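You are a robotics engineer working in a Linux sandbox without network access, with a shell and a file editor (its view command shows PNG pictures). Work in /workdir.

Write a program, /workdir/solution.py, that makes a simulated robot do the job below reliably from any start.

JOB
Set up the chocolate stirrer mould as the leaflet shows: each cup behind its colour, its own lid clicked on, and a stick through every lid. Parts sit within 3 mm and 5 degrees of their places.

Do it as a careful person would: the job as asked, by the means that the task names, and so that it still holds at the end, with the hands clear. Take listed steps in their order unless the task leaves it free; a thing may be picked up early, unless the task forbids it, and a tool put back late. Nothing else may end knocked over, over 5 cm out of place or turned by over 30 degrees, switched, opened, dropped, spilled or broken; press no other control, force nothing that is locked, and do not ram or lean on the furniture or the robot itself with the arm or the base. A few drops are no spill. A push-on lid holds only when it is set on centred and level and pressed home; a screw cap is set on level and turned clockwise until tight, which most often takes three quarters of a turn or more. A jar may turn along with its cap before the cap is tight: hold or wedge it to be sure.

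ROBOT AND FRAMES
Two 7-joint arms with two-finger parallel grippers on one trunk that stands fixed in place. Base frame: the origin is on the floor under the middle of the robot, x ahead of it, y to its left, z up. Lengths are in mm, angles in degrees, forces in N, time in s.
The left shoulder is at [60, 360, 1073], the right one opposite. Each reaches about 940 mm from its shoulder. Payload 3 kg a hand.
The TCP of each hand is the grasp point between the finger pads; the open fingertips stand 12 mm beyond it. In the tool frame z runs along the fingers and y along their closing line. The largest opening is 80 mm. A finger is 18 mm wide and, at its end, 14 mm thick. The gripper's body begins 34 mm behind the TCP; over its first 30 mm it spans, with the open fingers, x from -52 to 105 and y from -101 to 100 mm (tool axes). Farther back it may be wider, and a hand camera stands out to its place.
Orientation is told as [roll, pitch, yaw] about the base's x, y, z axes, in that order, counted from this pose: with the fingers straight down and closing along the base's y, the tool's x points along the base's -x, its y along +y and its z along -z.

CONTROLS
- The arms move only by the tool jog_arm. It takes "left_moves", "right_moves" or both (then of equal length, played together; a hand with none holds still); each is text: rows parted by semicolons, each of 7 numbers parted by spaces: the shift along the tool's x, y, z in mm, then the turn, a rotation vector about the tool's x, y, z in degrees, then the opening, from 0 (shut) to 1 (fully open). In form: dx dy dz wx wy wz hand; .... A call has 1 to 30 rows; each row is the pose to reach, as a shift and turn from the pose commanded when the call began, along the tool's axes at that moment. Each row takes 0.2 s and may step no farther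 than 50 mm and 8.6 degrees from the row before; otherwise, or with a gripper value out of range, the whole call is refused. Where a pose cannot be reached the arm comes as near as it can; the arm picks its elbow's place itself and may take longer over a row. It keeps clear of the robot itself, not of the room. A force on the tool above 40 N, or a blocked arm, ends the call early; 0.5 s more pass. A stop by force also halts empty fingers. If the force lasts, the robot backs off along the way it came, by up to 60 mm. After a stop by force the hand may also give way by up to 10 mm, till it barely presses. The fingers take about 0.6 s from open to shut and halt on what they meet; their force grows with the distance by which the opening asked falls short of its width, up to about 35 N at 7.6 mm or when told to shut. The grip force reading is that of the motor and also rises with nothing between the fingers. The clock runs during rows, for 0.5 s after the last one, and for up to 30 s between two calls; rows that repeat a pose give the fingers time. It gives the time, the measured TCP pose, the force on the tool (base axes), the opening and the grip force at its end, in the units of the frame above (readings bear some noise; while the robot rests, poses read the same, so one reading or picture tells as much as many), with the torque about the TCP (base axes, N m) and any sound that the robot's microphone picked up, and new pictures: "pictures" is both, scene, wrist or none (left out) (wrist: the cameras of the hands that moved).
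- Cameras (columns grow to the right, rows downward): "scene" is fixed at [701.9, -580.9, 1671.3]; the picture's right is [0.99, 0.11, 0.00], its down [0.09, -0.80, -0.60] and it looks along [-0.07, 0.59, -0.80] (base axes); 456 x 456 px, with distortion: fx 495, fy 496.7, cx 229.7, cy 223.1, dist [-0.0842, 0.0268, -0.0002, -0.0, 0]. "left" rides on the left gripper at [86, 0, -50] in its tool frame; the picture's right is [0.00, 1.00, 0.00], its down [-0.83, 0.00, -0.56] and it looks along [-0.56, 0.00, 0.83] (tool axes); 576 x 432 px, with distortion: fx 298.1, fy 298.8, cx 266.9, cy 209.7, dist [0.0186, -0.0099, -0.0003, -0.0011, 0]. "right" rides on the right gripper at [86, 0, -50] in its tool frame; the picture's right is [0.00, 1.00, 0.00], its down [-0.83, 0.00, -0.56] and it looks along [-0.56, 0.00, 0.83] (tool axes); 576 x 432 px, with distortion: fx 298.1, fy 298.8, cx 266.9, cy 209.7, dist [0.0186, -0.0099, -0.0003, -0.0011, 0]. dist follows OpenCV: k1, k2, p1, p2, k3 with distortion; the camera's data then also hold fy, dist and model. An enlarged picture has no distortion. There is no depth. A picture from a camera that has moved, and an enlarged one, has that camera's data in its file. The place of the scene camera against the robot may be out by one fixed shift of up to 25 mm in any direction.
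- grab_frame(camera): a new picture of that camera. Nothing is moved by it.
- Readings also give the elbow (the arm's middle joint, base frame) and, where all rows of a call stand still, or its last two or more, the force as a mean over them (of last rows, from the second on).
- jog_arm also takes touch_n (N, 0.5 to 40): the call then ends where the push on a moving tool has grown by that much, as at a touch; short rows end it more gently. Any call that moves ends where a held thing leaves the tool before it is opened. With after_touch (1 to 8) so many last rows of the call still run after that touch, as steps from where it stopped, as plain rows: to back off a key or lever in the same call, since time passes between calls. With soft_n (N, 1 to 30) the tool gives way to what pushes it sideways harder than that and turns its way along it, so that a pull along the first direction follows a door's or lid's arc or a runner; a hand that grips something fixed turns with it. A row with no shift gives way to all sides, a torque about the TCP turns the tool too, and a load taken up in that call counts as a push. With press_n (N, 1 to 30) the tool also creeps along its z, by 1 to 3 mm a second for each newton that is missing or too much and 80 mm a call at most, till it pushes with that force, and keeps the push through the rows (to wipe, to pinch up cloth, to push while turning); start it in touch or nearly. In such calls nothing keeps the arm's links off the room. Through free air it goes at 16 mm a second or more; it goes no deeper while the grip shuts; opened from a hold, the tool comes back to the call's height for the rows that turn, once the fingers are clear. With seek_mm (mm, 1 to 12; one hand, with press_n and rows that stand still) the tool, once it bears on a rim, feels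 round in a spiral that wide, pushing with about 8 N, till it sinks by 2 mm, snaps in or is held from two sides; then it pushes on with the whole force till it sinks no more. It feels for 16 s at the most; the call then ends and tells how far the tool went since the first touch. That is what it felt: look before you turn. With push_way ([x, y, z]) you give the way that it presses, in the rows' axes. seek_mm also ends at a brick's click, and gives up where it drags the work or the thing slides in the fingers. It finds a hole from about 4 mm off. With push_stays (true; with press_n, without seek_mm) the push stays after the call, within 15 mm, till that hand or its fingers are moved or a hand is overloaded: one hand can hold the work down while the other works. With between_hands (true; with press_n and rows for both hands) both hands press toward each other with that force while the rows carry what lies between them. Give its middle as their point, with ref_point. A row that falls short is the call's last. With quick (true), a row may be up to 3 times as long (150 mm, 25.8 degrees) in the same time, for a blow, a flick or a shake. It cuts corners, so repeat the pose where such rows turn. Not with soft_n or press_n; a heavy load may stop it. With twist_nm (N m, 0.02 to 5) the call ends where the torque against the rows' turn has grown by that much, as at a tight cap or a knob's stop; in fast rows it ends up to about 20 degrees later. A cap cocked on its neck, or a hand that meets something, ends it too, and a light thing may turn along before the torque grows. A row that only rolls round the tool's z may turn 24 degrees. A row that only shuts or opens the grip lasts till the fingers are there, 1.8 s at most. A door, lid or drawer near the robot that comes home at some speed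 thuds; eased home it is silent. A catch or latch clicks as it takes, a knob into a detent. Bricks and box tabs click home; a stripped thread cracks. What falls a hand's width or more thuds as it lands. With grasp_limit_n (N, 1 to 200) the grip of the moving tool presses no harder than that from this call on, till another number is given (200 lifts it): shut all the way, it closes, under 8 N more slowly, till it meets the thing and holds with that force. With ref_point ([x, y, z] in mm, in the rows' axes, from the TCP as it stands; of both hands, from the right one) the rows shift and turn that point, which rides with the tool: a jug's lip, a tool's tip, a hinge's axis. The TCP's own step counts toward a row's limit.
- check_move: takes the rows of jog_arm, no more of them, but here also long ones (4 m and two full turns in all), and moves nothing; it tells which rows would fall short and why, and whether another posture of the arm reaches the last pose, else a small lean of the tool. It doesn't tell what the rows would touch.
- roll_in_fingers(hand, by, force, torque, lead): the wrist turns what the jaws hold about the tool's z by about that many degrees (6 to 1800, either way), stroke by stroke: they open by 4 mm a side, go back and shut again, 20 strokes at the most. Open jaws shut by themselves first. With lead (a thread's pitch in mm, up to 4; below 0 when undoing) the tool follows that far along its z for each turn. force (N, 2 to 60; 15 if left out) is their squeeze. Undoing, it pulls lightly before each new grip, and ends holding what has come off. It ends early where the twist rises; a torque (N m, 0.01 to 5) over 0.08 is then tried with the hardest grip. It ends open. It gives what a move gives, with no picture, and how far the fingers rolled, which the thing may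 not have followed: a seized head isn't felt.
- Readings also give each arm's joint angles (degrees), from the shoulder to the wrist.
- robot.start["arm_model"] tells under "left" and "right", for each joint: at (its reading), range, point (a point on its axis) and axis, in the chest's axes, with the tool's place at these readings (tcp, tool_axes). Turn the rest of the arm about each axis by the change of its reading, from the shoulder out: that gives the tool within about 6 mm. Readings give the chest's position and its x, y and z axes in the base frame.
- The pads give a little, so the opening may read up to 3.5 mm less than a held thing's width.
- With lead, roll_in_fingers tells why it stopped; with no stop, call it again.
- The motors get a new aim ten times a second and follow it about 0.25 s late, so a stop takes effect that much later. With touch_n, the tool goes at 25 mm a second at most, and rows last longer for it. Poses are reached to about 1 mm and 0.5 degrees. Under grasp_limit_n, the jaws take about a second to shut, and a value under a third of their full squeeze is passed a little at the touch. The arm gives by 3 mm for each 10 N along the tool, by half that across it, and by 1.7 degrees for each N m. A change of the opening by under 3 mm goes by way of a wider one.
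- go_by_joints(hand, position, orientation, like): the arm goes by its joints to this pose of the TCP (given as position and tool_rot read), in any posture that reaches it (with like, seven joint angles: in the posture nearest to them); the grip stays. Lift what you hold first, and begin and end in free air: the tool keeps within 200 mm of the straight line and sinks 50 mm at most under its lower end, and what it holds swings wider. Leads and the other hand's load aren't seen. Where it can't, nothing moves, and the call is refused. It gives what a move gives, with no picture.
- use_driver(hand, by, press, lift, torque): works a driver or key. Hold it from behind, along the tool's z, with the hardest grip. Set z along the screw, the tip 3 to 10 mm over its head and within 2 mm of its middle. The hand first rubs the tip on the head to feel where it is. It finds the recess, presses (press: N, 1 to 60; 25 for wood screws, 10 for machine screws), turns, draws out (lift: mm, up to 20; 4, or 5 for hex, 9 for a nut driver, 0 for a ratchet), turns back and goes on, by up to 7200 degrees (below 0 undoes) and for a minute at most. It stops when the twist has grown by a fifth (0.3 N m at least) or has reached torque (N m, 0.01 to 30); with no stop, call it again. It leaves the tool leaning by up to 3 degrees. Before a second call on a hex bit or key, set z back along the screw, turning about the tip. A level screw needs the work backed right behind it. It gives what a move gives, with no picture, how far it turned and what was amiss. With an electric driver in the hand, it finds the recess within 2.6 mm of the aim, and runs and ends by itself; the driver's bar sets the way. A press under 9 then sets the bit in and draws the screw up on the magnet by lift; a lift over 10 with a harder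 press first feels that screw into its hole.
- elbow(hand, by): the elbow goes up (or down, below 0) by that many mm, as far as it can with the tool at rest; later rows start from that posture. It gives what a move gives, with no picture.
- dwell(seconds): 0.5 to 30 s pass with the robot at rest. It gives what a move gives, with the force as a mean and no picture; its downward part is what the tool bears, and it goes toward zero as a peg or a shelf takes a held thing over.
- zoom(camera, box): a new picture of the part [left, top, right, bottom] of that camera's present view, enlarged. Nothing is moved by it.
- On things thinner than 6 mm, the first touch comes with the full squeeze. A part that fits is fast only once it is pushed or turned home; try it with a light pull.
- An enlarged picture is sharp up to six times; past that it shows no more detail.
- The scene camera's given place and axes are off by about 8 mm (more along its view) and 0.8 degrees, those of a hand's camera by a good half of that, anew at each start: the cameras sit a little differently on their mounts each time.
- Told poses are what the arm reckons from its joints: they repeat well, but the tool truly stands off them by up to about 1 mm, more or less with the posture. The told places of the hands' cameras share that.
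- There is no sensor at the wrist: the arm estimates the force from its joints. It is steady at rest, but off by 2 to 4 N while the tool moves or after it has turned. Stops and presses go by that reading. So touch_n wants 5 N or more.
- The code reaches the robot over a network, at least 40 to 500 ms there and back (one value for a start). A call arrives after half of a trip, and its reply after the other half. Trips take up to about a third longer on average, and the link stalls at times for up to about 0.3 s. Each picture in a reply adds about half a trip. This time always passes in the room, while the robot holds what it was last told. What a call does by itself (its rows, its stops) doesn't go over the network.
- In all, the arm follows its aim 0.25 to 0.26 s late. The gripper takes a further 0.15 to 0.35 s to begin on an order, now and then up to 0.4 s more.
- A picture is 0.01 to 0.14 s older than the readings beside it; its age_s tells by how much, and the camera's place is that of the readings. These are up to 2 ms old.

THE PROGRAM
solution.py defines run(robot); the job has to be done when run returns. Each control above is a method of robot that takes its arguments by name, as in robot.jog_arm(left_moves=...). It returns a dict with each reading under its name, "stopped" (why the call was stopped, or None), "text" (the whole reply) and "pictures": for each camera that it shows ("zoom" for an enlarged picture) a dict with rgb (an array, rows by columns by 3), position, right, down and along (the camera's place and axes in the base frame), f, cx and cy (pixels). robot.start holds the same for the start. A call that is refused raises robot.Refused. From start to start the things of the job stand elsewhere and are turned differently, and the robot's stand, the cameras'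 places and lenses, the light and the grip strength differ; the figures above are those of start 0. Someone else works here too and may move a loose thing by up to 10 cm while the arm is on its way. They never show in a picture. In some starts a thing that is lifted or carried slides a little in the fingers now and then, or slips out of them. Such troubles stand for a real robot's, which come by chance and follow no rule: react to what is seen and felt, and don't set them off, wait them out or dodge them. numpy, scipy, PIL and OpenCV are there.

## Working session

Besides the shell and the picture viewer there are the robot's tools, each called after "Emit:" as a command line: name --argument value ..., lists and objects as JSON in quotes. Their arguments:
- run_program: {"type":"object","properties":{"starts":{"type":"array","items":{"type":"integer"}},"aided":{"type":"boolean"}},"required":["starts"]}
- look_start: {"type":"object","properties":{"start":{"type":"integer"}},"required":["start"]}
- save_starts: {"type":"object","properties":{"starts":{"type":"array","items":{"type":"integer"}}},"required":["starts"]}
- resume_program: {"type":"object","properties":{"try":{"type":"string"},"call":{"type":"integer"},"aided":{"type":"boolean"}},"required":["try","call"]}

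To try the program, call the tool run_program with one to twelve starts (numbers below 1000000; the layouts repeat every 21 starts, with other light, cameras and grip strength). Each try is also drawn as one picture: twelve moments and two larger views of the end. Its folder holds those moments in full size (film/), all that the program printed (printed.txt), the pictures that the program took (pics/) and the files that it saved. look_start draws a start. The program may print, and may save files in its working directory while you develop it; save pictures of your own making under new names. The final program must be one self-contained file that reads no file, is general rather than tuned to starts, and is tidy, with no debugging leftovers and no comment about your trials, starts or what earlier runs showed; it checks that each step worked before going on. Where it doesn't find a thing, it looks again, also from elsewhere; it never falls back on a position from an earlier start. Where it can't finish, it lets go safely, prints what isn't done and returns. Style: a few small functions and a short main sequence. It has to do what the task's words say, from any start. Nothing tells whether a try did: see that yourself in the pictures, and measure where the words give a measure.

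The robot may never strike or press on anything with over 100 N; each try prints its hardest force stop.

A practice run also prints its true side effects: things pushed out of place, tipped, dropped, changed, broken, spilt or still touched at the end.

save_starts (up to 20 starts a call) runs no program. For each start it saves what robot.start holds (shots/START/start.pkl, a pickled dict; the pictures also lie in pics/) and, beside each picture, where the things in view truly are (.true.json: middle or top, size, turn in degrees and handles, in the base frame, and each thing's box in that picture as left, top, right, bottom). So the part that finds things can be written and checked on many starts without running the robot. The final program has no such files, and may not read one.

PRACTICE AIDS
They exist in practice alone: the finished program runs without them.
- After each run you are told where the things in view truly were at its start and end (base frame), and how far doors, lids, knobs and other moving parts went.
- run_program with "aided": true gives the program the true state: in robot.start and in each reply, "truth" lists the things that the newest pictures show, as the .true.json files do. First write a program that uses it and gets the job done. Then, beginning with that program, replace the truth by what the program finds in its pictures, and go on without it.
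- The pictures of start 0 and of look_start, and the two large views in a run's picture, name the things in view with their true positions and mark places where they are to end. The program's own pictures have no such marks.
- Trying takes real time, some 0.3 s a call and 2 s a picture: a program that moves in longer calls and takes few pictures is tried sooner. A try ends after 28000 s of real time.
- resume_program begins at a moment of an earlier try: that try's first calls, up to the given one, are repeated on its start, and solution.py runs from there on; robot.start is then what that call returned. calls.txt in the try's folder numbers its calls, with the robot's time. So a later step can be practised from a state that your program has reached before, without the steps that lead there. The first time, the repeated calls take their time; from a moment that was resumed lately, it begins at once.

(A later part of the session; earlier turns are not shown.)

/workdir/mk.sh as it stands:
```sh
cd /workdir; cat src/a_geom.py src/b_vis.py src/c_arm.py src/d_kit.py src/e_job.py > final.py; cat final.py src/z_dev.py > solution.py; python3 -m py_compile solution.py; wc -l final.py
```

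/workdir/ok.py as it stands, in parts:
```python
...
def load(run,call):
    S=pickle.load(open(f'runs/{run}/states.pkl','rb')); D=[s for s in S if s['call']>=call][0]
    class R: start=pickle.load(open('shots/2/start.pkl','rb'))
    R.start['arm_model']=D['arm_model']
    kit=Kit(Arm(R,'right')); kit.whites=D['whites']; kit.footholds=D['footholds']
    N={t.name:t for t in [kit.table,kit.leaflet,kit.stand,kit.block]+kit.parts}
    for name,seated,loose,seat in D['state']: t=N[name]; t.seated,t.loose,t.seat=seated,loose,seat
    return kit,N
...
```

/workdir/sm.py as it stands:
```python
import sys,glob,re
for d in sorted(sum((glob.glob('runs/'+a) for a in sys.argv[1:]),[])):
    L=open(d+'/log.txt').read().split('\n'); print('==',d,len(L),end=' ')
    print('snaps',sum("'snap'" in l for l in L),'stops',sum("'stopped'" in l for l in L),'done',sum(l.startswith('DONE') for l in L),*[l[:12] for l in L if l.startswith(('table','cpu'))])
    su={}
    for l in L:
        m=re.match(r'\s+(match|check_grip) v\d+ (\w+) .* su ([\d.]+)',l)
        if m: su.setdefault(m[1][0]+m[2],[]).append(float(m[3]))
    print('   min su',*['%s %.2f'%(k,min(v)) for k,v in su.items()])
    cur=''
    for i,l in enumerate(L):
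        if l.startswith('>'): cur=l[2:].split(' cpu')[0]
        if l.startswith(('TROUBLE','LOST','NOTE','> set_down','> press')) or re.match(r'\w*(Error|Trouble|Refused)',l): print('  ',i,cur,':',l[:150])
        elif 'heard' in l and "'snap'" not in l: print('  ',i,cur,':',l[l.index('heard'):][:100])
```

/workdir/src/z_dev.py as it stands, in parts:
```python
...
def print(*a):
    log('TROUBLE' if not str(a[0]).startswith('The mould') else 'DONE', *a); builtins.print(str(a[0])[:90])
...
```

Emit:
run_program --starts '[7,9]' --aided true

```text
start 7: the program ran to its end; ended at 929 s after 645 calls; force stops 0; side effects: none; picture: runs/054_start7/film.png
truly, at the start (base frame, mm): mould stand middle [753.0, -5.0, 878.0], turned -47.0 degrees; four-hole plate middle [666.0, -46.0, 855.0], turned -43.0 degrees; brown mould cup middle [583.0, -77.0, 869.0], turned -44.0 degrees; wooden stirrer stick middle [601.0, 171.0, 901.0], turned -61.0 degrees; cream mould cup middle [467.0, 34.0, 869.0], turned -107.0 degrees; wooden stirrer stick middle [624.0, 129.0, 901.0], turned -61.0 degrees; orange mould cup middle [640.0, -126.0, 869.0], turned -48.0 degrees; wooden stirrer stick middle [562.0, 149.0, 901.0], turned -61.0 degrees; green mould cup middle [523.0, -18.0, 869.0], turned -29.0 degrees; wooden stirrer stick middle [586.0, 107.0, 901.0], turned -61.0 degrees; brown mould lid middle [793.0, -180.0, 857.0], turned -51.0 degrees; cream mould lid middle [899.0, -123.0, 857.0], turned -38.0 degrees; orange mould lid middle [686.0, -174.0, 857.0], turned -49.0 degrees; green mould lid middle [745.0, -272.0, 857.0], turned 168.0 degrees; leaflet middle [816.0, 148.0, 983.0], turned -46.0 degrees; stick block middle [593.0, 139.0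, 864.0], turned -61.0 degrees
truly, at the end (base frame, mm): mould stand middle [753.0, -5.0, 878.0], turned -47.0 degrees; four-hole plate middle [754.0, -5.0, 895.0], turned -47.0 degrees; brown mould cup middle [705.0, 48.0, 889.0], turned -89.0 degrees; wooden stirrer stick middle [803.0, -56.0, 919.0], turned -82.0 degrees; cream mould cup middle [738.0, 13.0, 889.0], turned -165.0 degrees; wooden stirrer stick middle [738.0, 13.0, 919.0], turned -74.0 degrees; orange mould cup middle [771.0, -22.0, 889.0], turned -92.0 degrees; wooden stirrer stick middle [772.0, -21.0, 919.0], turned -80.0 degrees; green mould cup middle [803.0, -56.0, 889.0], turned -67.0 degrees; wooden stirrer stick middle [705.0, 48.0, 919.0], turned -71.0 degrees; brown mould lid middle [705.0, 48.0, 910.0], turned -83.0 degrees; cream mould lid middle [738.0, 13.0, 910.0], turned -63.0 degrees; orange mould lid middle [771.0, -22.0, 910.0], turned -85.0 degrees; green mould lid middle [803.0, -56.0, 910.0], turned 162.0 degrees; leaflet middle [816.0, 148.0, 983.0], turned -46.0 degrees; stick block middle [593.0, 139.0, 864.0], turned -61.0 degrees
Setback: the cream cup is not where it was expected
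The mould is set up.

start 9: the program ran to its end; ended at 1226 s after 722 calls; force stops 0; side effects: none; picture: runs/054_start9/film.png
truly, at the start (base frame, mm): mould stand middle [733.0, -68.0, 878.0], turned -55.0 degrees; four-hole plate middle [653.0, -125.0, 855.0], turned -45.0 degrees; brown mould cup middle [562.0, -169.0, 869.0], turned -35.0 degrees; wooden stirrer stick middle [522.0, 36.0, 901.0], turned -37.0 degrees; cream mould cup middle [435.0, -36.0, 869.0], turned -64.0 degrees; wooden stirrer stick middle [561.0, 7.0, 901.0], turned -37.0 degrees; orange mould cup middle [607.0, -215.0, 869.0], turned -43.0 degrees; wooden stirrer stick middle [496.0, 1.0, 901.0], turned -37.0 degrees; green mould cup middle [492.0, -83.0, 869.0], turned -59.0 degrees; wooden stirrer stick middle [534.0, -28.0, 901.0], turned -37.0 degrees; brown mould lid middle [814.0, -258.0, 857.0], turned 145.0 degrees; cream mould lid middle [890.0, -220.0, 857.0], turned -37.0 degrees; orange mould lid middle [652.0, -257.0, 857.0], turned -46.0 degrees; green mould lid middle [723.0, -284.0, 857.0], turned -154.0 degrees; stick block middle [528.0, 4.0, 864.0], turned -37.0 degrees; leaflet middle [836.0, 58.0, 983.0], turned -45.0 degrees
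truly, at the end (base frame, mm): mould stand middle [733.0, -68.0, 878.0], turned -55.0 degrees; four-hole plate middle [734.0, -68.0, 895.0], turned -55.0 degrees; brown mould cup middle [693.0, -9.0, 889.0], turned -5.0 degrees; wooden stirrer stick middle [749.0, -87.0, 919.0], turned -54.0 degrees; cream mould cup middle [721.0, -48.0, 889.0], turned -130.0 degrees; wooden stirrer stick middle [721.0, -48.0, 919.0], turned -45.0 degrees; orange mould cup middle [749.0, -87.0, 889.0], turned -75.0 degrees; wooden stirrer stick middle [777.0, -127.0, 919.0], turned -60.0 degrees; green mould cup middle [777.0, -127.0, 889.0], turned -99.0 degrees; wooden stirrer stick middle [693.0, -9.0, 919.0], turned -43.0 degrees; brown mould lid middle [693.0, -9.0, 910.0], turned 90.0 degrees; cream mould lid middle [721.0, -48.0, 910.0], turned -77.0 degrees; orange mould lid middle [749.0, -87.0, 910.0], turned -72.0 degrees; green mould lid middle [777.0, -127.0, 910.0], turned -166.0 degrees; stick block middle [527.0, 4.0, 864.0], turned -37.0 degrees; leaflet middle [836.0, 58.0, 983.0], turned -45.0 degrees
Setback: stopped in row 8 (right hand): the held thing left the tool; the commanded pose i
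Setback: stopped in row 10 (right hand): the held thing left the tool; the commanded pose 
Setback: the green lid is not where it was expected
The mould is set up.
```

```bash
cd /workdir && python3 sm.py '054*' | grep -v press_home; for s in 7 9; do sed -n '/> inspect/,$p' runs/054_start$s/log.txt | grep -E '^(>|PLAN|TROUBLE)|TRUTH stick' | cut -c1-110 | uniq | tail -32 | tr '\n' ';'; echo; done; sed -n '/pick cream cup/,/table/p' runs/054_start7/log.txt | grep -v '^   #' | cut -c1-130 | head -14
```

```text
== runs/054_start7 798 snaps 4 stops 2 done 1 table 849.6 table 849.8 table 849.8 cpu 163.7942
   min su mPLATE 0.87 mBLOCK 0.82 mCUP 0.08 mLID 0.42 mSTICK 0.75 mSTAND 0.94 cPLATE 0.93 cCUP 0.91 cLID 0.95 cSTICK 0.90
   180 pick cream cup : TROUBLE Setback: the cream cup is not where it was expected
   394 set_down : > set_down cpu 120
== runs/054_start9 925 snaps 4 stops 5 done 1 table 849.7 table 849.5 table 849.3 table 849.3 table 849.3 table 849.3 cpu 201.3850
   min su mPLATE 0.20 mBLOCK 0.93 mCUP 0.13 mLID 0.06 mSTICK 0.23 mSTAND 0.92 cPLATE 0.91 cCUP 0.85 cLID 0.91 cSTICK 0.90
   53 put : TROUBLE Setback: stopped in row 8 (right hand): the held thing left the tool; the commanded pose is now the measured one
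   253 put : TROUBLE Setback: stopped in row 10 (right hand): the held thing left the tool; the commanded pose is now the measured one
   286 set_down : > set_down cpu 119
   335 set_down : > set_down cpu 131
   409 pick green lid : TROUBLE Setback: the green lid is not where it was expected
> inspect cpu 153;> pick stick for the orange lid cpu 155;PLAN pick cost 0 heading 25 tilt 20 roll 0 w 14 regrip 0 gaps [ 9.4 12.  12. ];      TRUTH stick [(772.0, -22.0, 949.0, 0, 0)];> put cpu 157;      TRUTH stick [(730.0, -42.0, 985.0, 0, 1)];      TRUTH stick [(730.0, -42.0, 984.0, 0, 1)];      TRUTH stick [(772.0, -21.0, 973.0, 0, 0)];      TRUTH stick [(772.0, -22.0, 967.0, 0, 0)];      TRUTH stick [(773.0, -21.0, 965.0, 0, 0)];      TRUTH stick [(773.0, -21.0, 966.0, 0, 0)];      TRUTH stick [(773.0, -22.0, 967.0, 0, 0)];      TRUTH stick [(772.0, -22.0, 921.0, 0, 1)];> let_go cpu 157;      TRUTH stick [(771.0, -21.0, 919.0, 0, 0)];> pick stick for the cream lid cpu 157;PLAN pick cost 0 heading 28 tilt 20 roll 0 w 14 regrip 0 gaps [ 8.4 12.  12. ];      TRUTH stick [(772.0, -21.0, 919.0, 0, 0)];      TRUTH stick [(738.0, 13.0, 949.0, 0, 0)];> put cpu 159;      TRUTH stick [(700.0, -8.0, 984.0, 0, 0)];      TRUTH stick [(739.0, 14.0, 966.0, 0, 0)];      TRUTH stick [(738.0, 14.0, 921.0, 0, 1)];> let_go cpu 159;> inspect cpu 160;> withdraw cpu 164;
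> inspect cpu 192;> pick stick for the orange lid cpu 195;PLAN pick cost 0 heading 20 tilt 20 roll 0 w 14 regrip 0 gaps [10.5 12.  12. ];      TRUTH stick [(748.0, -87.0, 949.0, 0, 1), (693.0, -9.0, 919.0, 0, 0)];      TRUTH stick [(721.0, -48.0, 919.0, 0, 0)];> put cpu 196;      TRUTH stick [(708.0, -104.0, 985.0, 0, 1)];      TRUTH stick [(749.0, -87.0, 974.0, 0, 0)];      TRUTH stick [(750.0, -87.0, 966.0, 0, 0)];      TRUTH stick [(750.0, -87.0, 967.0, 0, 0)];      TRUTH stick [(750.0, -87.0, 922.0, 0, 1)];> let_go cpu 197;      TRUTH stick [(749.0, -87.0, 919.0, 0, 2)];> pick stick for the cream lid cpu 197;PLAN pick cost 0 heading 26 tilt 20 roll 0 w 14 regrip 0 gaps [ 9.3 12.  12. ];      TRUTH stick [(721.0, -48.0, 949.0, 0, 0)];> put cpu 198;      TRUTH stick [(682.0, -67.0, 984.0, 0, 2)];      TRUTH stick [(683.0, -67.0, 984.0, 0, 2)];      TRUTH stick [(722.0, -46.0, 973.0, 0, 0)];      TRUTH stick [(722.0, -47.0, 967.0, 0, 0)];      TRUTH stick [(722.0, -48.0, 966.0, 0, 0)];      TRUTH stick [(722.0, -48.0, 922.0, 0, 1)];> let_go cpu 199;> inspect cpu 199;> withdraw cpu 201;
> pick cream cup cpu 73
PLAN pick cost 2 heading 45 tilt 20 roll 0 w 40.4 regrip 0 gaps [12. 12. 12.]
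    match v70 CUP [467.2  33.4 849.5] d [ 0.2  1.8 -0.3] lean 0.2 su 1.00/1.00 n2
      TRUTH cream cup [(538.0, 51.0, 869.0, 0, 0)]
    match v71 CUP [457.1  26.1 849.8] d [-10.1  -7.4   0. ] lean 0.1 su 0.08/0.00 n2
    match_askew v73 CUP [467.8  33.6 863. ] d [-0.7 -1.7 -1.3] lean 21.4 su 0.07/0.06 n6
TROUBLE Setback: the cream cup is not where it was expected
> survey cpu 80
    match v75 PLATE [752.9  -7.1 889. ] d [-0.5 -0.8 -0.8] lean 0.0 su 0.93/0.93 n2
    match v76 BLOCK [592.5 135.7 849.7] d [-0.1 -0.6 -0.1] lean 0.0 su 0.85/0.85 n2
    match v77 CUP [582.7 -79.1 849.4] d [-0.1 -0.5 -0.4] lean 0.0 su 1.00/1.00 n2
    match v78 LID [ 744.2 -274.5  849.7] d [-0.1 -0.2 -0.1] lean 0.4 su 0.97/0.96 n2
    match v79 LID [ 685.6 -176.5  849.4] d [-0.1 -0.5 -0.3] lean 0.2 su 0.90/0.89 n2
    match v80 LID [ 897.9 -125.   849.6] d [-0.4 -0.3 -0.2] lean 1.0 su 1.00/1.00 n2
```

```bash
cd /workdir && rm -rf old/src6; cp -r src old/src6; sh mk.sh; cp final.py solution.py; grep -nE 'truth|open\(|pickle|import time' solution.py; tail -42 solution.py
```

```text
1290 final.py
    poses = {part: kit.match(part, part.place) for part in kit.lids + kit.sticks}
    amiss = [part for part, pose in poses.items() if pose is None or not part.is_home(pose)]
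    for part in amiss:
        if part.shape is STICK and poses[part] is not None:
            part.seated, part.loose = False, poses[part]
    return amiss


def assemble(kit):
    """Install the parts in their order and put right what has shifted. Gives the parts that are still amiss."""
    for _ in range(3):
        for part in kit.parts:
            if not part.seated:
                persevere(kit, install, part)
        amiss = persevere(kit, inspect)
        if all(part.seated for part in amiss):
            break
    return amiss


def withdraw(kit):
    """Lay down whatever is still held and take the hand away."""
    feel_load(kit)
    if kit.held:
        set_down(kit)
    kit.travel(HOME)


def run(robot):
    kit = Kit(Arm(robot, "right"))
    try:
        get_ready(Arm(robot, "left"), kit.arm)
        persevere(kit, Kit.read_labels)
        amiss = assemble(kit)
    except (Trouble, robot.Refused) as trouble:
        print(f"Giving up: {trouble}")
        amiss = [part for part in kit.parts if not part.seated] or [kit.plate]
    print("Not in place: " + ", ".join(part.name for part in amiss) if amiss else "The mould is set up.")
    try:
        withdraw(kit)
    except (Trouble, robot.Refused) as trouble:
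        print(f"The hand could not be taken clear: {trouble}")
```

Emit:
run_program --starts '[20,31,32,33,34,35,36,37,40,42]'

```text
start 20: the program ran to its end; ended at 732 s after 562 calls; force stops 0; side effects: none; picture: runs/055_start20/film.png
truly, at the start (base frame, mm): mould stand middle [743.0, -19.0, 878.0], turned -49.0 degrees; four-hole plate middle [688.0, -90.0, 855.0], turned -45.0 degrees; brown mould cup middle [599.0, -117.0, 869.0], turned -29.0 degrees; wooden stirrer stick middle [591.0, 142.0, 901.0], turned -35.0 degrees; cream mould cup middle [507.0, 37.0, 869.0], turned -68.0 degrees; wooden stirrer stick middle [631.0, 115.0, 901.0], turned -35.0 degrees; orange mould cup middle [651.0, -156.0, 869.0], turned -40.0 degrees; wooden stirrer stick middle [566.0, 106.0, 901.0], turned -35.0 degrees; green mould cup middle [546.0, -53.0, 869.0], turned 107.0 degrees; wooden stirrer stick middle [606.0, 78.0, 901.0], turned -35.0 degrees; brown mould lid middle [820.0, -236.0, 857.0], turned -40.0 degrees; cream mould lid middle [872.0, -154.0, 857.0], turned -69.0 degrees; orange mould lid middle [722.0, -232.0, 857.0], turned 19.0 degrees; green mould lid middle [797.0, -314.0, 857.0], turned 137.0 degrees; stick block middle [598.0, 110.0, 864.0], turned -35.0 degrees; leaflet middle [871.0, 76.0, 983.0], turned -43.0 degrees
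truly, at the end (base frame, mm): mould stand middle [743.0, -19.0, 878.0], turned -49.0 degrees; four-hole plate middle [743.0, -18.0, 895.0], turned -49.0 degrees; brown mould cup middle [696.0, 36.0, 889.0], turned -71.0 degrees; wooden stirrer stick middle [791.0, -71.0, 919.0], turned -58.0 degrees; cream mould cup middle [728.0, 1.0, 889.0], turned -128.0 degrees; wooden stirrer stick middle [728.0, 1.0, 919.0], turned -45.0 degrees; orange mould cup middle [759.0, -35.0, 889.0], turned -77.0 degrees; wooden stirrer stick middle [759.0, -35.0, 919.0], turned -55.0 degrees; green mould cup middle [792.0, -71.0, 889.0], turned 76.0 degrees; wooden stirrer stick middle [696.0, 37.0, 919.0], turned -39.0 degrees; brown mould lid middle [696.0, 36.0, 910.0], turned -67.0 degrees; cream mould lid middle [728.0, 1.0, 910.0], turned -85.0 degrees; orange mould lid middle [759.0, -35.0, 910.0], turned -16.0 degrees; green mould lid middle [792.0, -71.0, 910.0], turned 141.0 degrees; stick block middle [598.0, 110.0, 864.0], turned -34.0 degrees; leaflet middle [871.0, 76.0, 983.0], turned -43.0 degrees
Setback: stopped in row 10 (right hand): the held thing left the tool; the commanded pose is now the measured one
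Setback: the orange lid has slipped in the fingers
The mould is set up.

start 31: the program ran to its end; ended at 979 s after 559 calls; force stops 0; side effects: none; picture: runs/055_start31/film.png
truly, at the start (base frame, mm): mould stand middle [724.0, 11.0, 878.0], turned -53.0 degrees; four-hole plate middle [641.0, -58.0, 855.0], turned -44.0 degrees; brown mould cup middle [566.0, -95.0, 869.0], turned -38.0 degrees; wooden stirrer stick middle [514.0, 115.0, 901.0], turned -43.0 degrees; cream mould cup middle [436.0, 26.0, 869.0], turned -36.0 degrees; wooden stirrer stick middle [549.0, 82.0, 901.0], turned -43.0 degrees; orange mould cup middle [622.0, -143.0, 869.0], turned 10.0 degrees; wooden stirrer stick middle [484.0, 82.0, 901.0], turned -43.0 degrees; green mould cup middle [491.0, -17.0, 869.0], turned -50.0 degrees; wooden stirrer stick middle [519.0, 50.0, 901.0], turned -43.0 degrees; brown mould lid middle [797.0, -170.0, 857.0], turned -153.0 degrees; cream mould lid middle [859.0, -133.0, 857.0], turned -66.0 degrees; orange mould lid middle [670.0, -199.0, 857.0], turned -158.0 degrees; green mould lid middle [750.0, -251.0, 857.0], turned -61.0 degrees; stick block middle [517.0, 82.0, 864.0], turned -43.0 degrees; leaflet middle [836.0, 128.0, 983.0], turned -45.0 degrees
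truly, at the end (base frame, mm): mould stand middle [724.0, 11.0, 878.0], turned -53.0 degrees; four-hole plate middle [724.0, 11.0, 895.0], turned -53.0 degrees; brown mould cup middle [681.0, 69.0, 889.0], turned -89.0 degrees; wooden stirrer stick middle [768.0, -47.0, 919.0], turned -65.0 degrees; cream mould cup middle [709.0, 30.0, 889.0], turned -104.0 degrees; wooden stirrer stick middle [710.0, 30.0, 919.0], turned -53.0 degrees; orange mould cup middle [739.0, -8.0, 889.0], turned -35.0 degrees; wooden stirrer stick middle [739.0, -8.0, 919.0], turned -62.0 degrees; green mould cup middle [768.0, -46.0, 889.0], turned -98.0 degrees; wooden stirrer stick middle [681.0, 69.0, 919.0], turned -50.0 degrees; brown mould lid middle [681.0, 69.0, 910.0], turned -103.0 degrees; cream mould lid middle [709.0, 30.0, 910.0], turned -89.0 degrees; orange mould lid middle [739.0, -8.0, 910.0], turned 144.0 degrees; green mould lid middle [768.0, -46.0, 910.0], turned -71.0 degrees; stick block middle [517.0, 82.0, 864.0], turned -43.0 degrees; leaflet middle [836.0, 128.0, 983.0], turned -45.0 degrees
Setback: the orange lid is not where it was expected
The mould is set up.

start 32: the program ran to its end; ended at 738 s after 528 calls; force stops 0; side effects: none; picture: runs/055_start32/film.png
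truly, at the start (base frame, mm): mould stand middle [746.0, -77.0, 878.0], turned -41.0 degrees; four-hole plate middle [653.0, -129.0, 855.0], turned -43.0 degrees; brown mould cup middle [552.0, -152.0, 869.0], turned -12.0 degrees; wooden stirrer stick middle [504.0, 58.0, 901.0], turned -21.0 degrees; cream mould cup middle [440.0, -31.0, 869.0], turned -63.0 degrees; wooden stirrer stick middle [549.0, 41.0, 901.0], turned -21.0 degrees; orange mould cup middle [602.0, -212.0, 869.0], turned 178.0 degrees; wooden stirrer stick middle [488.0, 17.0, 901.0], turned -21.0 degrees; green mould cup middle [515.0, -93.0, 869.0], turned -50.0 degrees; wooden stirrer stick middle [533.0, 0.0, 901.0], turned -21.0 degrees; brown mould lid middle [765.0, -240.0, 857.0], turned -50.0 degrees; cream mould lid middle [871.0, -220.0, 857.0], turned -42.0 degrees; orange mould lid middle [671.0, -249.0, 857.0], turned -37.0 degrees; green mould lid middle [713.0, -301.0, 857.0], turned 171.0 degrees; leaflet middle [835.0, 61.0, 983.0], turned -46.0 degrees; stick block middle [519.0, 29.0, 864.0], turned -21.0 degrees
truly, at the end (base frame, mm): mould stand middle [746.0, -77.0, 878.0], turned -41.0 degrees; four-hole plate middle [746.0, -77.0, 895.0], turned -41.0 degrees; brown mould cup middle [692.0, -29.0, 889.0], turned -48.0 degrees; wooden stirrer stick middle [765.0, -92.0, 919.0], turned -41.0 degrees; cream mould cup middle [728.0, -60.0, 889.0], turned -116.0 degrees; wooden stirrer stick middle [729.0, -60.0, 919.0], turned -34.0 degrees; orange mould cup middle [765.0, -92.0, 889.0], turned 154.0 degrees; wooden stirrer stick middle [800.0, -124.0, 919.0], turned -44.0 degrees; green mould cup middle [800.0, -124.0, 889.0], turned -76.0 degrees; wooden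 stirrer stick middle [692.0, -29.0, 919.0], turned -29.0 degrees; brown mould lid middle [692.0, -29.0, 910.0], turned -71.0 degrees; cream mould lid middle [728.0, -60.0, 910.0], turned -44.0 degrees; orange mould lid middle [765.0, -92.0, 910.0], turned -59.0 degrees; green mould lid middle [800.0, -124.0, 910.0], turned 174.0 degrees; stick block middle [519.0, 29.0, 864.0], turned -21.0 degrees; leaflet middle [835.0, 61.0, 983.0], turned -46.0 degrees
The mould is set up.

start 33: the program ran to its end; ended at 750 s after 581 calls; force stops 0; side effects: none; picture: runs/055_start33/film.png
truly, at the start (base frame, mm): mould stand middle [740.0, -26.0, 878.0], turned -43.0 degrees; four-hole plate middle [686.0, -87.0, 855.0], turned -43.0 degrees; brown mould cup middle [596.0, -99.0, 869.0], turned 151.0 degrees; wooden stirrer stick middle [559.0, 83.0, 901.0], turned -37.0 degrees; cream mould cup middle [488.0, -4.0, 869.0], turned -20.0 degrees; wooden stirrer stick middle [598.0, 55.0, 901.0], turned -37.0 degrees; orange mould cup middle [623.0, -163.0, 869.0], turned -34.0 degrees; wooden stirrer stick middle [533.0, 48.0, 901.0], turned -37.0 degrees; green mould cup middle [528.0, -64.0, 869.0], turned -47.0 degrees; wooden stirrer stick middle [571.0, 19.0, 901.0], turned -37.0 degrees; brown mould lid middle [820.0, -219.0, 857.0], turned 177.0 degrees; cream mould lid middle [917.0, -196.0, 857.0], turned -41.0 degrees; orange mould lid middle [713.0, -242.0, 857.0], turned -40.0 degrees; green mould lid middle [782.0, -281.0, 857.0], turned -49.0 degrees; stick block middle [565.0, 51.0, 864.0], turned -37.0 degrees
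truly, at the end (base frame, mm): mould stand middle [740.0, -26.0, 878.0], turned -43.0 degrees; four-hole plate middle [739.0, -26.0, 895.0], turned -42.0 degrees; brown mould cup middle [686.0, 23.0, 889.0], turned 112.0 degrees; wooden stirrer stick middle [793.0, -74.0, 919.0], turned -57.0 degrees; cream mould cup middle [722.0, -10.0, 889.0], turned -67.0 degrees; wooden stirrer stick middle [722.0, -10.0, 919.0], turned -49.0 degrees; orange mould cup middle [758.0, -42.0, 889.0], turned -10.0 degrees; wooden stirrer stick middle [757.0, -42.0, 919.0], turned -55.0 degrees; green mould cup middle [793.0, -74.0, 889.0], turned -72.0 degrees; wooden stirrer stick middle [686.0, 24.0, 919.0], turned -45.0 degrees; brown mould lid middle [686.0, 23.0, 910.0], turned 152.0 degrees; cream mould lid middle [722.0, -10.0, 910.0], turned -63.0 degrees; orange mould lid middle [758.0, -42.0, 910.0], turned -55.0 degrees; green mould lid middle [793.0, -74.0, 910.0], turned -45.0 degrees; stick block middle [565.0, 51.0, 864.0], turned -37.0 degrees; leaflet middle [878.0, 73.0, 983.0], turned -44.0 degrees
Setback: stopped in row 10 (right hand): the held thing left the tool; the commanded pose is now the measured one
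The mould is set up.

start 34: the program ran to its end; ended at 716 s after 495 calls; force stops 0; side effects: none; picture: runs/055_start34/film.png
truly, at the start (base frame, mm): mould stand middle [762.0, -34.0, 878.0], turned -49.0 degrees; four-hole plate middle [692.0, -104.0, 855.0], turned -45.0 degrees; brown mould cup middle [602.0, -120.0, 869.0], turned -42.0 degrees; wooden stirrer stick middle [554.0, 86.0, 901.0], turned -49.0 degrees; cream mould cup middle [499.0, -27.0, 869.0], turned 177.0 degrees; wooden stirrer stick middle [586.0, 50.0, 901.0], turned -49.0 degrees; orange mould cup middle [658.0, -170.0, 869.0], turned -18.0 degrees; wooden stirrer stick middle [521.0, 58.0, 901.0], turned -49.0 degrees; green mould cup middle [550.0, -71.0, 869.0], turned -50.0 degrees; wooden stirrer stick middle [552.0, 21.0, 901.0], turned -49.0 degrees; brown mould lid middle [810.0, -236.0, 857.0], turned -34.0 degrees; cream mould lid middle [930.0, -166.0, 857.0], turned -164.0 degrees; orange mould lid middle [719.0, -229.0, 857.0], turned -18.0 degrees; green mould lid middle [776.0, -309.0, 857.0], turned -26.0 degrees; stick block middle [553.0, 54.0, 864.0], turned -49.0 degrees; leaflet middle [843.0, 114.0, 983.0], turned -47.0 degrees
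truly, at the end (base frame, mm): mould stand middle [762.0, -33.0, 878.0], turned -49.0 degrees; four-hole plate middle [762.0, -33.0, 895.0], turned -48.0 degrees; brown mould cup middle [715.0, 21.0, 889.0], turned -85.0 degrees; wooden stirrer stick middle [810.0, -87.0, 919.0], turned -70.0 degrees; cream mould cup middle [747.0, -16.0, 889.0], turned 123.0 degrees; wooden stirrer stick middle [747.0, -16.0, 919.0], turned -60.0 degrees; orange mould cup middle [778.0, -50.0, 889.0], turned -57.0 degrees; wooden stirrer stick middle [778.0, -50.0, 919.0], turned -67.0 degrees; green mould cup middle [811.0, -87.0, 889.0], turned -82.0 degrees; wooden stirrer stick middle [715.0, 21.0, 919.0], turned -57.0 degrees; brown mould lid middle [715.0, 21.0, 910.0], turned -61.0 degrees; cream mould lid middle [747.0, -16.0, 910.0], turned 175.0 degrees; orange mould lid middle [778.0, -50.0, 910.0], turned -49.0 degrees; green mould lid middle [811.0, -87.0, 910.0], turned -26.0 degrees; stick block middle [552.0, 55.0, 864.0], turned -49.0 degrees; leaflet middle [843.0, 114.0, 983.0], turned -47.0 degrees
The mould is set up.

start 35: the program ran to its end; ended at 725 s after 518 calls; force stops 0; side effects: none; picture: runs/055_start35/film.png
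truly, at the start (base frame, mm): mould stand middle [743.0, 42.0, 878.0], turned -42.0 degrees; four-hole plate middle [683.0, -18.0, 855.0], turned -41.0 degrees; brown mould cup middle [590.0, -35.0, 869.0], turned -32.0 degrees; wooden stirrer stick middle [597.0, 224.0, 901.0], turned -48.0 degrees; cream mould cup middle [523.0, 102.0, 869.0], turned -71.0 degrees; wooden stirrer stick middle [629.0, 188.0, 901.0], turned -48.0 degrees; orange mould cup middle [629.0, -88.0, 869.0], turned -34.0 degrees; wooden stirrer stick middle [564.0, 195.0, 901.0], turned -48.0 degrees; green mould cup middle [498.0, 24.0, 869.0], turned -46.0 degrees; wooden stirrer stick middle [596.0, 159.0, 901.0], turned -48.0 degrees; brown mould lid middle [833.0, -202.0, 857.0], turned -55.0 degrees; cream mould lid middle [895.0, -115.0, 857.0], turned -67.0 degrees; orange mould lid middle [671.0, -141.0, 857.0], turned -54.0 degrees; green mould lid middle [764.0, -186.0, 857.0], turned -34.0 degrees; stick block middle [597.0, 192.0, 864.0], turned -48.0 degrees; leaflet middle [888.0, 144.0, 983.0], turned -46.0 degrees
truly, at the end (base frame, mm): mould stand middle [743.0, 42.0, 878.0], turned -42.0 degrees; four-hole plate middle [743.0, 42.0, 895.0], turned -42.0 degrees; brown mould cup middle [690.0, 91.0, 889.0], turned -74.0 degrees; wooden stirrer stick middle [797.0, -6.0, 919.0], turned -71.0 degrees; cream mould cup middle [726.0, 59.0, 889.0], turned -128.0 degrees; wooden stirrer stick middle [726.0, 59.0, 919.0], turned -64.0 degrees; orange mould cup middle [761.0, 27.0, 889.0], turned -61.0 degrees; wooden stirrer stick middle [761.0, 28.0, 919.0], turned -66.0 degrees; green mould cup middle [797.0, -6.0, 889.0], turned -88.0 degrees; wooden stirrer stick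 middle [690.0, 91.0, 919.0], turned -58.0 degrees; brown mould lid middle [690.0, 91.0, 910.0], turned -80.0 degrees; cream mould lid middle [726.0, 59.0, 910.0], turned -76.0 degrees; orange mould lid middle [761.0, 27.0, 910.0], turned -84.0 degrees; green mould lid middle [797.0, -6.0, 910.0], turned -40.0 degrees; stick block middle [597.0, 192.0, 864.0], turned -48.0 degrees; leaflet middle [888.0, 144.0, 983.0], turned -46.0 degrees
The mould is set up.

start 36: the program ran to its end; ended at 851 s after 526 calls; force stops 0; side effects: none; picture: runs/055_start36/film.png
truly, at the start (base frame, mm): mould stand middle [755.0, 60.0, 878.0], turned -41.0 degrees; four-hole plate middle [694.0, -17.0, 855.0], turned -42.0 degrees; brown mould cup middle [619.0, -56.0, 869.0], turned -172.0 degrees; wooden stirrer stick middle [557.0, 183.0, 901.0], turned -51.0 degrees; cream mould cup middle [498.0, 98.0, 869.0], turned -44.0 degrees; wooden stirrer stick middle [587.0, 146.0, 901.0], turned -51.0 degrees; orange mould cup middle [673.0, -98.0, 869.0], turned -36.0 degrees; wooden stirrer stick middle [523.0, 155.0, 901.0], turned -51.0 degrees; green mould cup middle [533.0, 42.0, 869.0], turned -60.0 degrees; wooden stirrer stick middle [553.0, 118.0, 901.0], turned -51.0 degrees; brown mould lid middle [854.0, -170.0, 857.0], turned -65.0 degrees; cream mould lid middle [886.0, -81.0, 857.0], turned -9.0 degrees; orange mould lid middle [704.0, -156.0, 857.0], turned -29.0 degrees; green mould lid middle [765.0, -220.0, 857.0], turned -72.0 degrees; stick block middle [555.0, 150.0, 864.0], turned -51.0 degrees; leaflet middle [871.0, 164.0, 983.0], turned -45.0 degrees
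truly, at the end (base frame, mm): mould stand middle [755.0, 60.0, 878.0], turned -41.0 degrees; four-hole plate middle [755.0, 60.0, 895.0], turned -41.0 degrees; brown mould cup middle [701.0, 108.0, 889.0], turned 146.0 degrees; wooden stirrer stick middle [810.0, 13.0, 919.0], turned -70.0 degrees; cream mould cup middle [737.0, 76.0, 889.0], turned -94.0 degrees; wooden stirrer stick middle [737.0, 77.0, 919.0], turned -58.0 degrees; orange mould cup middle [774.0, 45.0, 889.0], turned -71.0 degrees; wooden stirrer stick middle [774.0, 45.0, 919.0], turned -71.0 degrees; green mould cup middle [810.0, 13.0, 889.0], turned -122.0 degrees; wooden stirrer stick middle [701.0, 107.0, 919.0], turned -59.0 degrees; brown mould lid middle [701.0, 108.0, 910.0], turned -88.0 degrees; cream mould lid middle [737.0, 76.0, 910.0], turned -65.0 degrees; orange mould lid middle [774.0, 45.0, 910.0], turned -65.0 degrees; green mould lid middle [810.0, 13.0, 910.0], turned -74.0 degrees; stick block middle [555.0, 151.0, 864.0], turned -51.0 degrees; leaflet middle [871.0, 164.0, 983.0], turned -45.0 degrees
Setback: the orange lid is not where it was expected
The mould is set up.

start 37: the program ran to its end; ended at 763 s after 575 calls; force stops 0; side effects: none; picture: runs/055_start37/film.png
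truly, at the start (base frame, mm): mould stand middle [794.0, 27.0, 878.0], turned -45.0 degrees; four-hole plate middle [733.0, -48.0, 855.0], turned -55.0 degrees; brown mould cup middle [642.0, -96.0, 869.0], turned -21.0 degrees; wooden stirrer stick middle [582.0, 150.0, 901.0], turned -44.0 degrees; cream mould cup middle [520.0, 24.0, 869.0], turned 66.0 degrees; wooden stirrer stick middle [616.0, 117.0, 901.0], turned -44.0 degrees; orange mould cup middle [694.0, -133.0, 869.0], turned 46.0 degrees; wooden stirrer stick middle [551.0, 119.0, 901.0], turned -44.0 degrees; green mould cup middle [563.0, -25.0, 869.0], turned -49.0 degrees; wooden stirrer stick middle [585.0, 85.0, 901.0], turned -44.0 degrees; brown mould lid middle [849.0, -175.0, 857.0], turned 22.0 degrees; cream mould lid middle [913.0, -140.0, 857.0], turned -54.0 degrees; orange mould lid middle [740.0, -182.0, 857.0], turned -55.0 degrees; green mould lid middle [823.0, -264.0, 857.0], turned -23.0 degrees; stick block middle [583.0, 118.0, 864.0], turned -44.0 degrees; leaflet middle [906.0, 128.0, 983.0], turned -45.0 degrees
truly, at the end (base frame, mm): mould stand middle [794.0, 27.0, 878.0], turned -45.0 degrees; four-hole plate middle [794.0, 28.0, 895.0], turned -45.0 degrees; brown mould cup middle [743.0, 77.0, 889.0], turned -60.0 degrees; wooden stirrer stick middle [844.0, -24.0, 919.0], turned -66.0 degrees; cream mould cup middle [777.0, 44.0, 889.0], turned 16.0 degrees; wooden stirrer stick middle [777.0, 44.0, 919.0], turned -93.0 degrees; orange mould cup middle [812.0, 11.0, 889.0], turned 9.0 degrees; wooden stirrer stick middle [812.0, 11.0, 919.0], turned -62.0 degrees; green mould cup middle [845.0, -24.0, 889.0], turned -68.0 degrees; wooden stirrer stick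 middle [743.0, 77.0, 919.0], turned 155.0 degrees; brown mould lid middle [743.0, 77.0, 910.0], turned -8.0 degrees; cream mould lid middle [777.0, 44.0, 910.0], turned -101.0 degrees; orange mould lid middle [812.0, 11.0, 910.0], turned -80.0 degrees; green mould lid middle [845.0, -24.0, 910.0], turned -23.0 degrees; stick block middle [583.0, 118.0, 864.0], turned -44.0 degrees; leaflet middle [906.0, 128.0, 983.0], turned -45.0 degrees
Setback: stopped in row 10 (right hand): the held thing left the tool; the commanded pose is now the measured one
Setback: stopped in row 9 (right hand): the held thing left the tool; the commanded pose is now the measured one
The mould is set up.

start 40: the program ran to its end; ended at 689 s after 517 calls; force stops 0; side effects: none; picture: runs/055_start40/film.png
truly, at the start (base frame, mm): mould stand middle [736.0, -89.0, 878.0], turned -48.0 degrees; four-hole plate middle [699.0, -182.0, 855.0], turned -43.0 degrees; brown mould cup middle [586.0, -176.0, 869.0], turned -47.0 degrees; wooden stirrer stick middle [614.0, 67.0, 901.0], turned -45.0 degrees; cream mould cup middle [501.0, -29.0, 869.0], turned -11.0 degrees; wooden stirrer stick middle [647.0, 33.0, 901.0], turned -45.0 degrees; orange mould cup middle [633.0, -239.0, 869.0], turned -24.0 degrees; wooden stirrer stick middle [582.0, 36.0, 901.0], turned -45.0 degrees; green mould cup middle [539.0, -114.0, 869.0], turned -30.0 degrees; wooden stirrer stick middle [616.0, 2.0, 901.0], turned -45.0 degrees; brown mould lid middle [820.0, -306.0, 857.0], turned -43.0 degrees; cream mould lid middle [849.0, -225.0, 857.0], turned -72.0 degrees; orange mould lid middle [719.0, -300.0, 857.0], turned -51.0 degrees; green mould lid middle [790.0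, -365.0, 857.0], turned -48.0 degrees; stick block middle [615.0, 35.0, 864.0], turned -45.0 degrees
truly, at the end (base frame, mm): mould stand middle [736.0, -89.0, 878.0], turned -48.0 degrees; four-hole plate middle [736.0, -89.0, 895.0], turned -48.0 degrees; brown mould cup middle [689.0, -35.0, 889.0], turned -82.0 degrees; wooden stirrer stick middle [784.0, -142.0, 919.0], turned -65.0 degrees; cream mould cup middle [721.0, -70.0, 889.0], turned -64.0 degrees; wooden stirrer stick middle [721.0, -70.0, 919.0], turned -54.0 degrees; orange mould cup middle [753.0, -107.0, 889.0], turned -52.0 degrees; wooden stirrer stick middle [752.0, -107.0, 919.0], turned -59.0 degrees; green mould cup middle [785.0, -142.0, 889.0], turned -55.0 degrees; wooden stirrer stick middle [689.0, -35.0, 919.0], turned -51.0 degrees; brown mould lid middle [689.0, -35.0, 910.0], turned -63.0 degrees; cream mould lid middle [721.0, -70.0, 910.0], turned -80.0 degrees; orange mould lid middle [753.0, -107.0, 910.0], turned -75.0 degrees; green mould lid middle [785.0, -142.0, 910.0], turned -66.0 degrees; stick block middle [615.0, 34.0, 864.0], turned -46.0 degrees; leaflet middle [872.0, 1.0, 983.0], turned -44.0 degrees
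The mould is set up.

start 42: the program ran to its end; ended at 759 s after 537 calls; force stops 0; side effects: none; picture: runs/055_start42/film.png
truly, at the start (base frame, mm): mould stand middle [764.0, -36.0, 878.0], turned -39.0 degrees; four-hole plate middle [688.0, -90.0, 855.0], turned -45.0 degrees; brown mould cup middle [594.0, -127.0, 869.0], turned -37.0 degrees; wooden stirrer stick middle [596.0, 115.0, 901.0], turned -54.0 degrees; cream mould cup middle [502.0, 25.0, 869.0], turned -70.0 degrees; wooden stirrer stick middle [624.0, 76.0, 901.0], turned -54.0 degrees; orange mould cup middle [657.0, -174.0, 869.0], turned -32.0 degrees; wooden stirrer stick middle [560.0, 89.0, 901.0], turned -54.0 degrees; green mould cup middle [558.0, -61.0, 869.0], turned -38.0 degrees; wooden stirrer stick middle [589.0, 50.0, 901.0], turned -54.0 degrees; brown mould lid middle [823.0, -250.0, 857.0], turned -61.0 degrees; cream mould lid middle [931.0, -148.0, 857.0], turned -54.0 degrees; orange mould lid middle [715.0, -221.0, 857.0], turned -61.0 degrees; green mould lid middle [751.0, -281.0, 857.0], turned -6.0 degrees; stick block middle [592.0, 82.0, 864.0], turned -54.0 degrees; leaflet middle [838.0, 112.0, 983.0], turned -45.0 degrees
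truly, at the end (base frame, mm): mould stand middle [764.0, -36.0, 878.0], turned -39.0 degrees; four-hole plate middle [764.0, -36.0, 895.0], turned -39.0 degrees; brown mould cup middle [709.0, 9.0, 889.0], turned -71.0 degrees; wooden stirrer stick middle [821.0, -81.0, 919.0], turned -75.0 degrees; cream mould cup middle [746.0, -21.0, 889.0], turned -121.0 degrees; wooden stirrer stick middle [746.0, -21.0, 919.0], turned -63.0 degrees; orange mould cup middle [783.0, -52.0, 889.0], turned -59.0 degrees; wooden stirrer stick middle [783.0, -52.0, 919.0], turned -72.0 degrees; green mould cup middle [821.0, -81.0, 889.0], turned -62.0 degrees; wooden stirrer stick middle [709.0, 9.0, 919.0], turned -60.0 degrees; brown mould lid middle [709.0, 9.0, 910.0], turned -79.0 degrees; cream mould lid middle [746.0, -21.0, 910.0], turned -74.0 degrees; orange mould lid middle [783.0, -52.0, 910.0], turned -81.0 degrees; green mould lid middle [821.0, -81.0, 910.0], turned 0.0 degrees; stick block middle [592.0, 82.0, 864.0], turned -54.0 degrees; leaflet middle [838.0, 112.0, 983.0], turned -45.0 degrees
The mould is set up.
```

```bash
cd /workdir && ls runs/055_start20 runs/055_start20/film; cat > t12.py <<'E'
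import numpy as np
D={20:((743,-19,-49),(743,-18),[(696,36),(728,1),(759,-35),(792,-71)],[(696,37),(728,1),(759,-35),(791,-71)]),
31:((724,11,-53),(724,11),[(681,69),(709,30),(739,-8),(768,-46)],[(681,69),(710,30),(739,-8),(768,-47)]),
32:((746,-77,-41),(746,-77),[(692,-29),(728,-60),(765,-92),(800,-124)],[(692,-29),(729,-60),(765,-92),(800,-124)]),
33:((740,-26,-43),(739,-26),[(686,23),(722,-10),(758,-42),(793,-74)],[(686,24),(722,-10),(757,-42),(793,-74)]),
34:((762,-33,-49),(762,-33),[(715,21),(747,-16),(778,-50),(811,-87)],[(715,21),(747,-16),(778,-50),(810,-87)]),
35:((743,42,-42),(743,42),[(690,91),(726,59),(761,27),(797,-6)],[(690,91),(726,59),(761,28),(797,-6)]),
36:((755,60,-41),(755,60),[(701,108),(737,76),(774,45),(810,13)],[(701,107),(737,77),(774,45),(810,13)]),
37:((794,27,-45),(794,28),[(743,77),(777,44),(812,11),(845,-24)],[(743,77),(777,44),(812,11),(844,-24)]),
40:((736,-89,-48),(736,-89),[(689,-35),(721,-70),(753,-107),(785,-142)],[(689,-35),(721,-70),(752,-107),(784,-142)]),
42:((764,-36,-39),(764,-36),[(709,9),(746,-21),(783,-52),(821,-81)],[(709,9),(746,-21),(783,-52),(821,-81)])}
np.set_printoptions(precision=1,suppress=True,linewidth=200)
A=[]
for k,(s,p,c,t) in D.items():
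    a=np.radians(s[2]); R=np.array([[np.cos(a),-np.sin(a)],[np.sin(a),np.cos(a)]])
    X=np.c_[[-72,-24,24,72],[0]*4]
    ec=(np.array(c)-s[:2])@R-X; et=(np.array(t)-s[:2])@R-X; A.append(np.r_[ec,et])
    print(k,'plate',(np.array(p)-s[:2])@R,'cups',np.hypot(*ec.T),'sticks',np.hypot(*et.T))
print(np.mean(A,0).T)
E
python3 t12.py; grep -m3 -n 'TRUTH' runs/054_start7/log.txt; python3 - <<'E'
import pickle,glob,json
f=glob.glob('/workdir/shots/0/**/*.true.json',recursive=True)[0]
print(json.dumps(json.load(open(f)))[:1500])
E
```

```text
runs/055_start20:
calls.txt
film
film.png
pics
printed.txt
solution.py

runs/055_start20/film:
00_0s.png
01_35s.png
02_72s.png
03_97s.png
04_138s.png
05_174s.png
06_247s.png
07_307s.png
08_422s.png
09_521s.png
10_677s.png
11_732s.png
20 plate [-0.8  0.7] cups [0.7 2.  2.1 2.9] sticks [1.7 2.  2.1 2.5]
31 plate [0. 0.] cups [0.6 0.6 0.6 0.8] sticks [0.6 0.5 0.6 0.8]
32 plate [0. 0.] cups [0.8 1.3 1.2 0.4] sticks [0.8 1.7 1.2 0.4]
33 plate [-0.7 -0.7] cups [1.3 0.6 0.6 1.2] sticks [1.6 0.6 0.7 1.2]
34 plate [0. 0.] cups [0.4 1.3 1.1 1.8] sticks [0.4 1.3 1.1 0.8]
35 plate [0. 0.] cups [1.  1.3 1.1 0.5] sticks [1.  1.3 2.1 0.5]
36 plate [0. 0.] cups [0.8 0.3 1.2 0.7] sticks [0.4 1.3 1.2 0.7]
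37 plate [-0.7  0.7] cups [0.9 0.  1.4 0.1] sticks [0.9 0.  1.4 0.9]
40 plate [0. 0.] cups [1.3 1.6 1.  1. ] sticks [1.3 1.6 0.2 0.5]
42 plate [0. 0.] cups [1.  0.7 1.  1.1] sticks [1.  0.7 1.  1.1]
[[ 0.  -0.  -0.   0.1 -0.1  0.  -0.2 -0.1]
 [ 0.4  0.5  0.8  0.9  0.4  0.7  0.8  0.6]]
63:      TRUTH four-hole plate [(667.0, -45.0, 855.0, -43.0, 0)]
65:      TRUTH four-hole plate [(667.0, -46.0, 865.0, -43.0, 0)]
66:      TRUTH four-hole plate [(667.0, -45.0, 865.0, -43.0, 0)]
{"time_s": 0.0, "things": [{"name": "mould stand", "centre": [764.0, -36.0, 878.0], "size": [236.0, 60.0, 57.0], "yaw": -39.0, "tilt": 0, "foot_top_z": [850.0, 907.0], "box": [230, 194, 339, 294]}, {"name": "four-hole plate", "centre": [688.0, -90.0, 855.0], "size": [236.0, 52.0, 10.0], "yaw": -45.0, "tilt": 0, "foot_top_z": [850.0, 860.0], "box": [193, 217, 292, 318]}, {"name": "brown mould cup", "centre": [594.0, -127.0, 869.0], "size": [41.0, 41.0, 39.0], "yaw": -37.0, "tilt": 0, "foot_top_z": [850.0, 889.0], "box": [176, 256, 198, 284]}, {"name": "wooden stirrer stick", "centre": [596.0, 115.0, 901.0], "size": [14.0, 14.0, 90.0], "yaw": -54.0, "tilt": 0, "foot_top_z": [856.0, 946.0], "box": [204, 148, 211, 174]}, {"name": "cream mould cup", "centre": [502.0, 25.0, 869.0], "size": [41.0, 41.0, 39.0], "yaw": -70.0, "tilt": 0, "foot_top_z": [850.0, 889.0], "box": [145, 189, 166, 215]}, {"name": "wooden stirrer stick", "centre": [624.0, 76.0, 901.0], "size": [14.0, 14.0, 90.0], "yaw": -54.0, "tilt": 0, "foot_top_z": [856.0, 946.0], "box": [215, 163, 223, 189]}, {"name": "orange mould cup", "centre": [657.0, -173.0, 869.0], "size": [41.0, 41.0, 39.0], "yaw": -32.0, "tilt": 0, "foot_top_z": [850.0, 889.0], "box": [206, 282, 230, 310]}, {"name": "wooden stirrer stick", "centre": [560.0, 89.0, 901.0], "size":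 [14.0, 14.0, 90.0], "yaw": -54.0, "tilt": 0, "foot_top_z": [856.0, 946.0], "box": [185, 156, 192, 181]}, {"name": "green mould cup", "centre": [558.0, -61.0, 869.0], "size":
```

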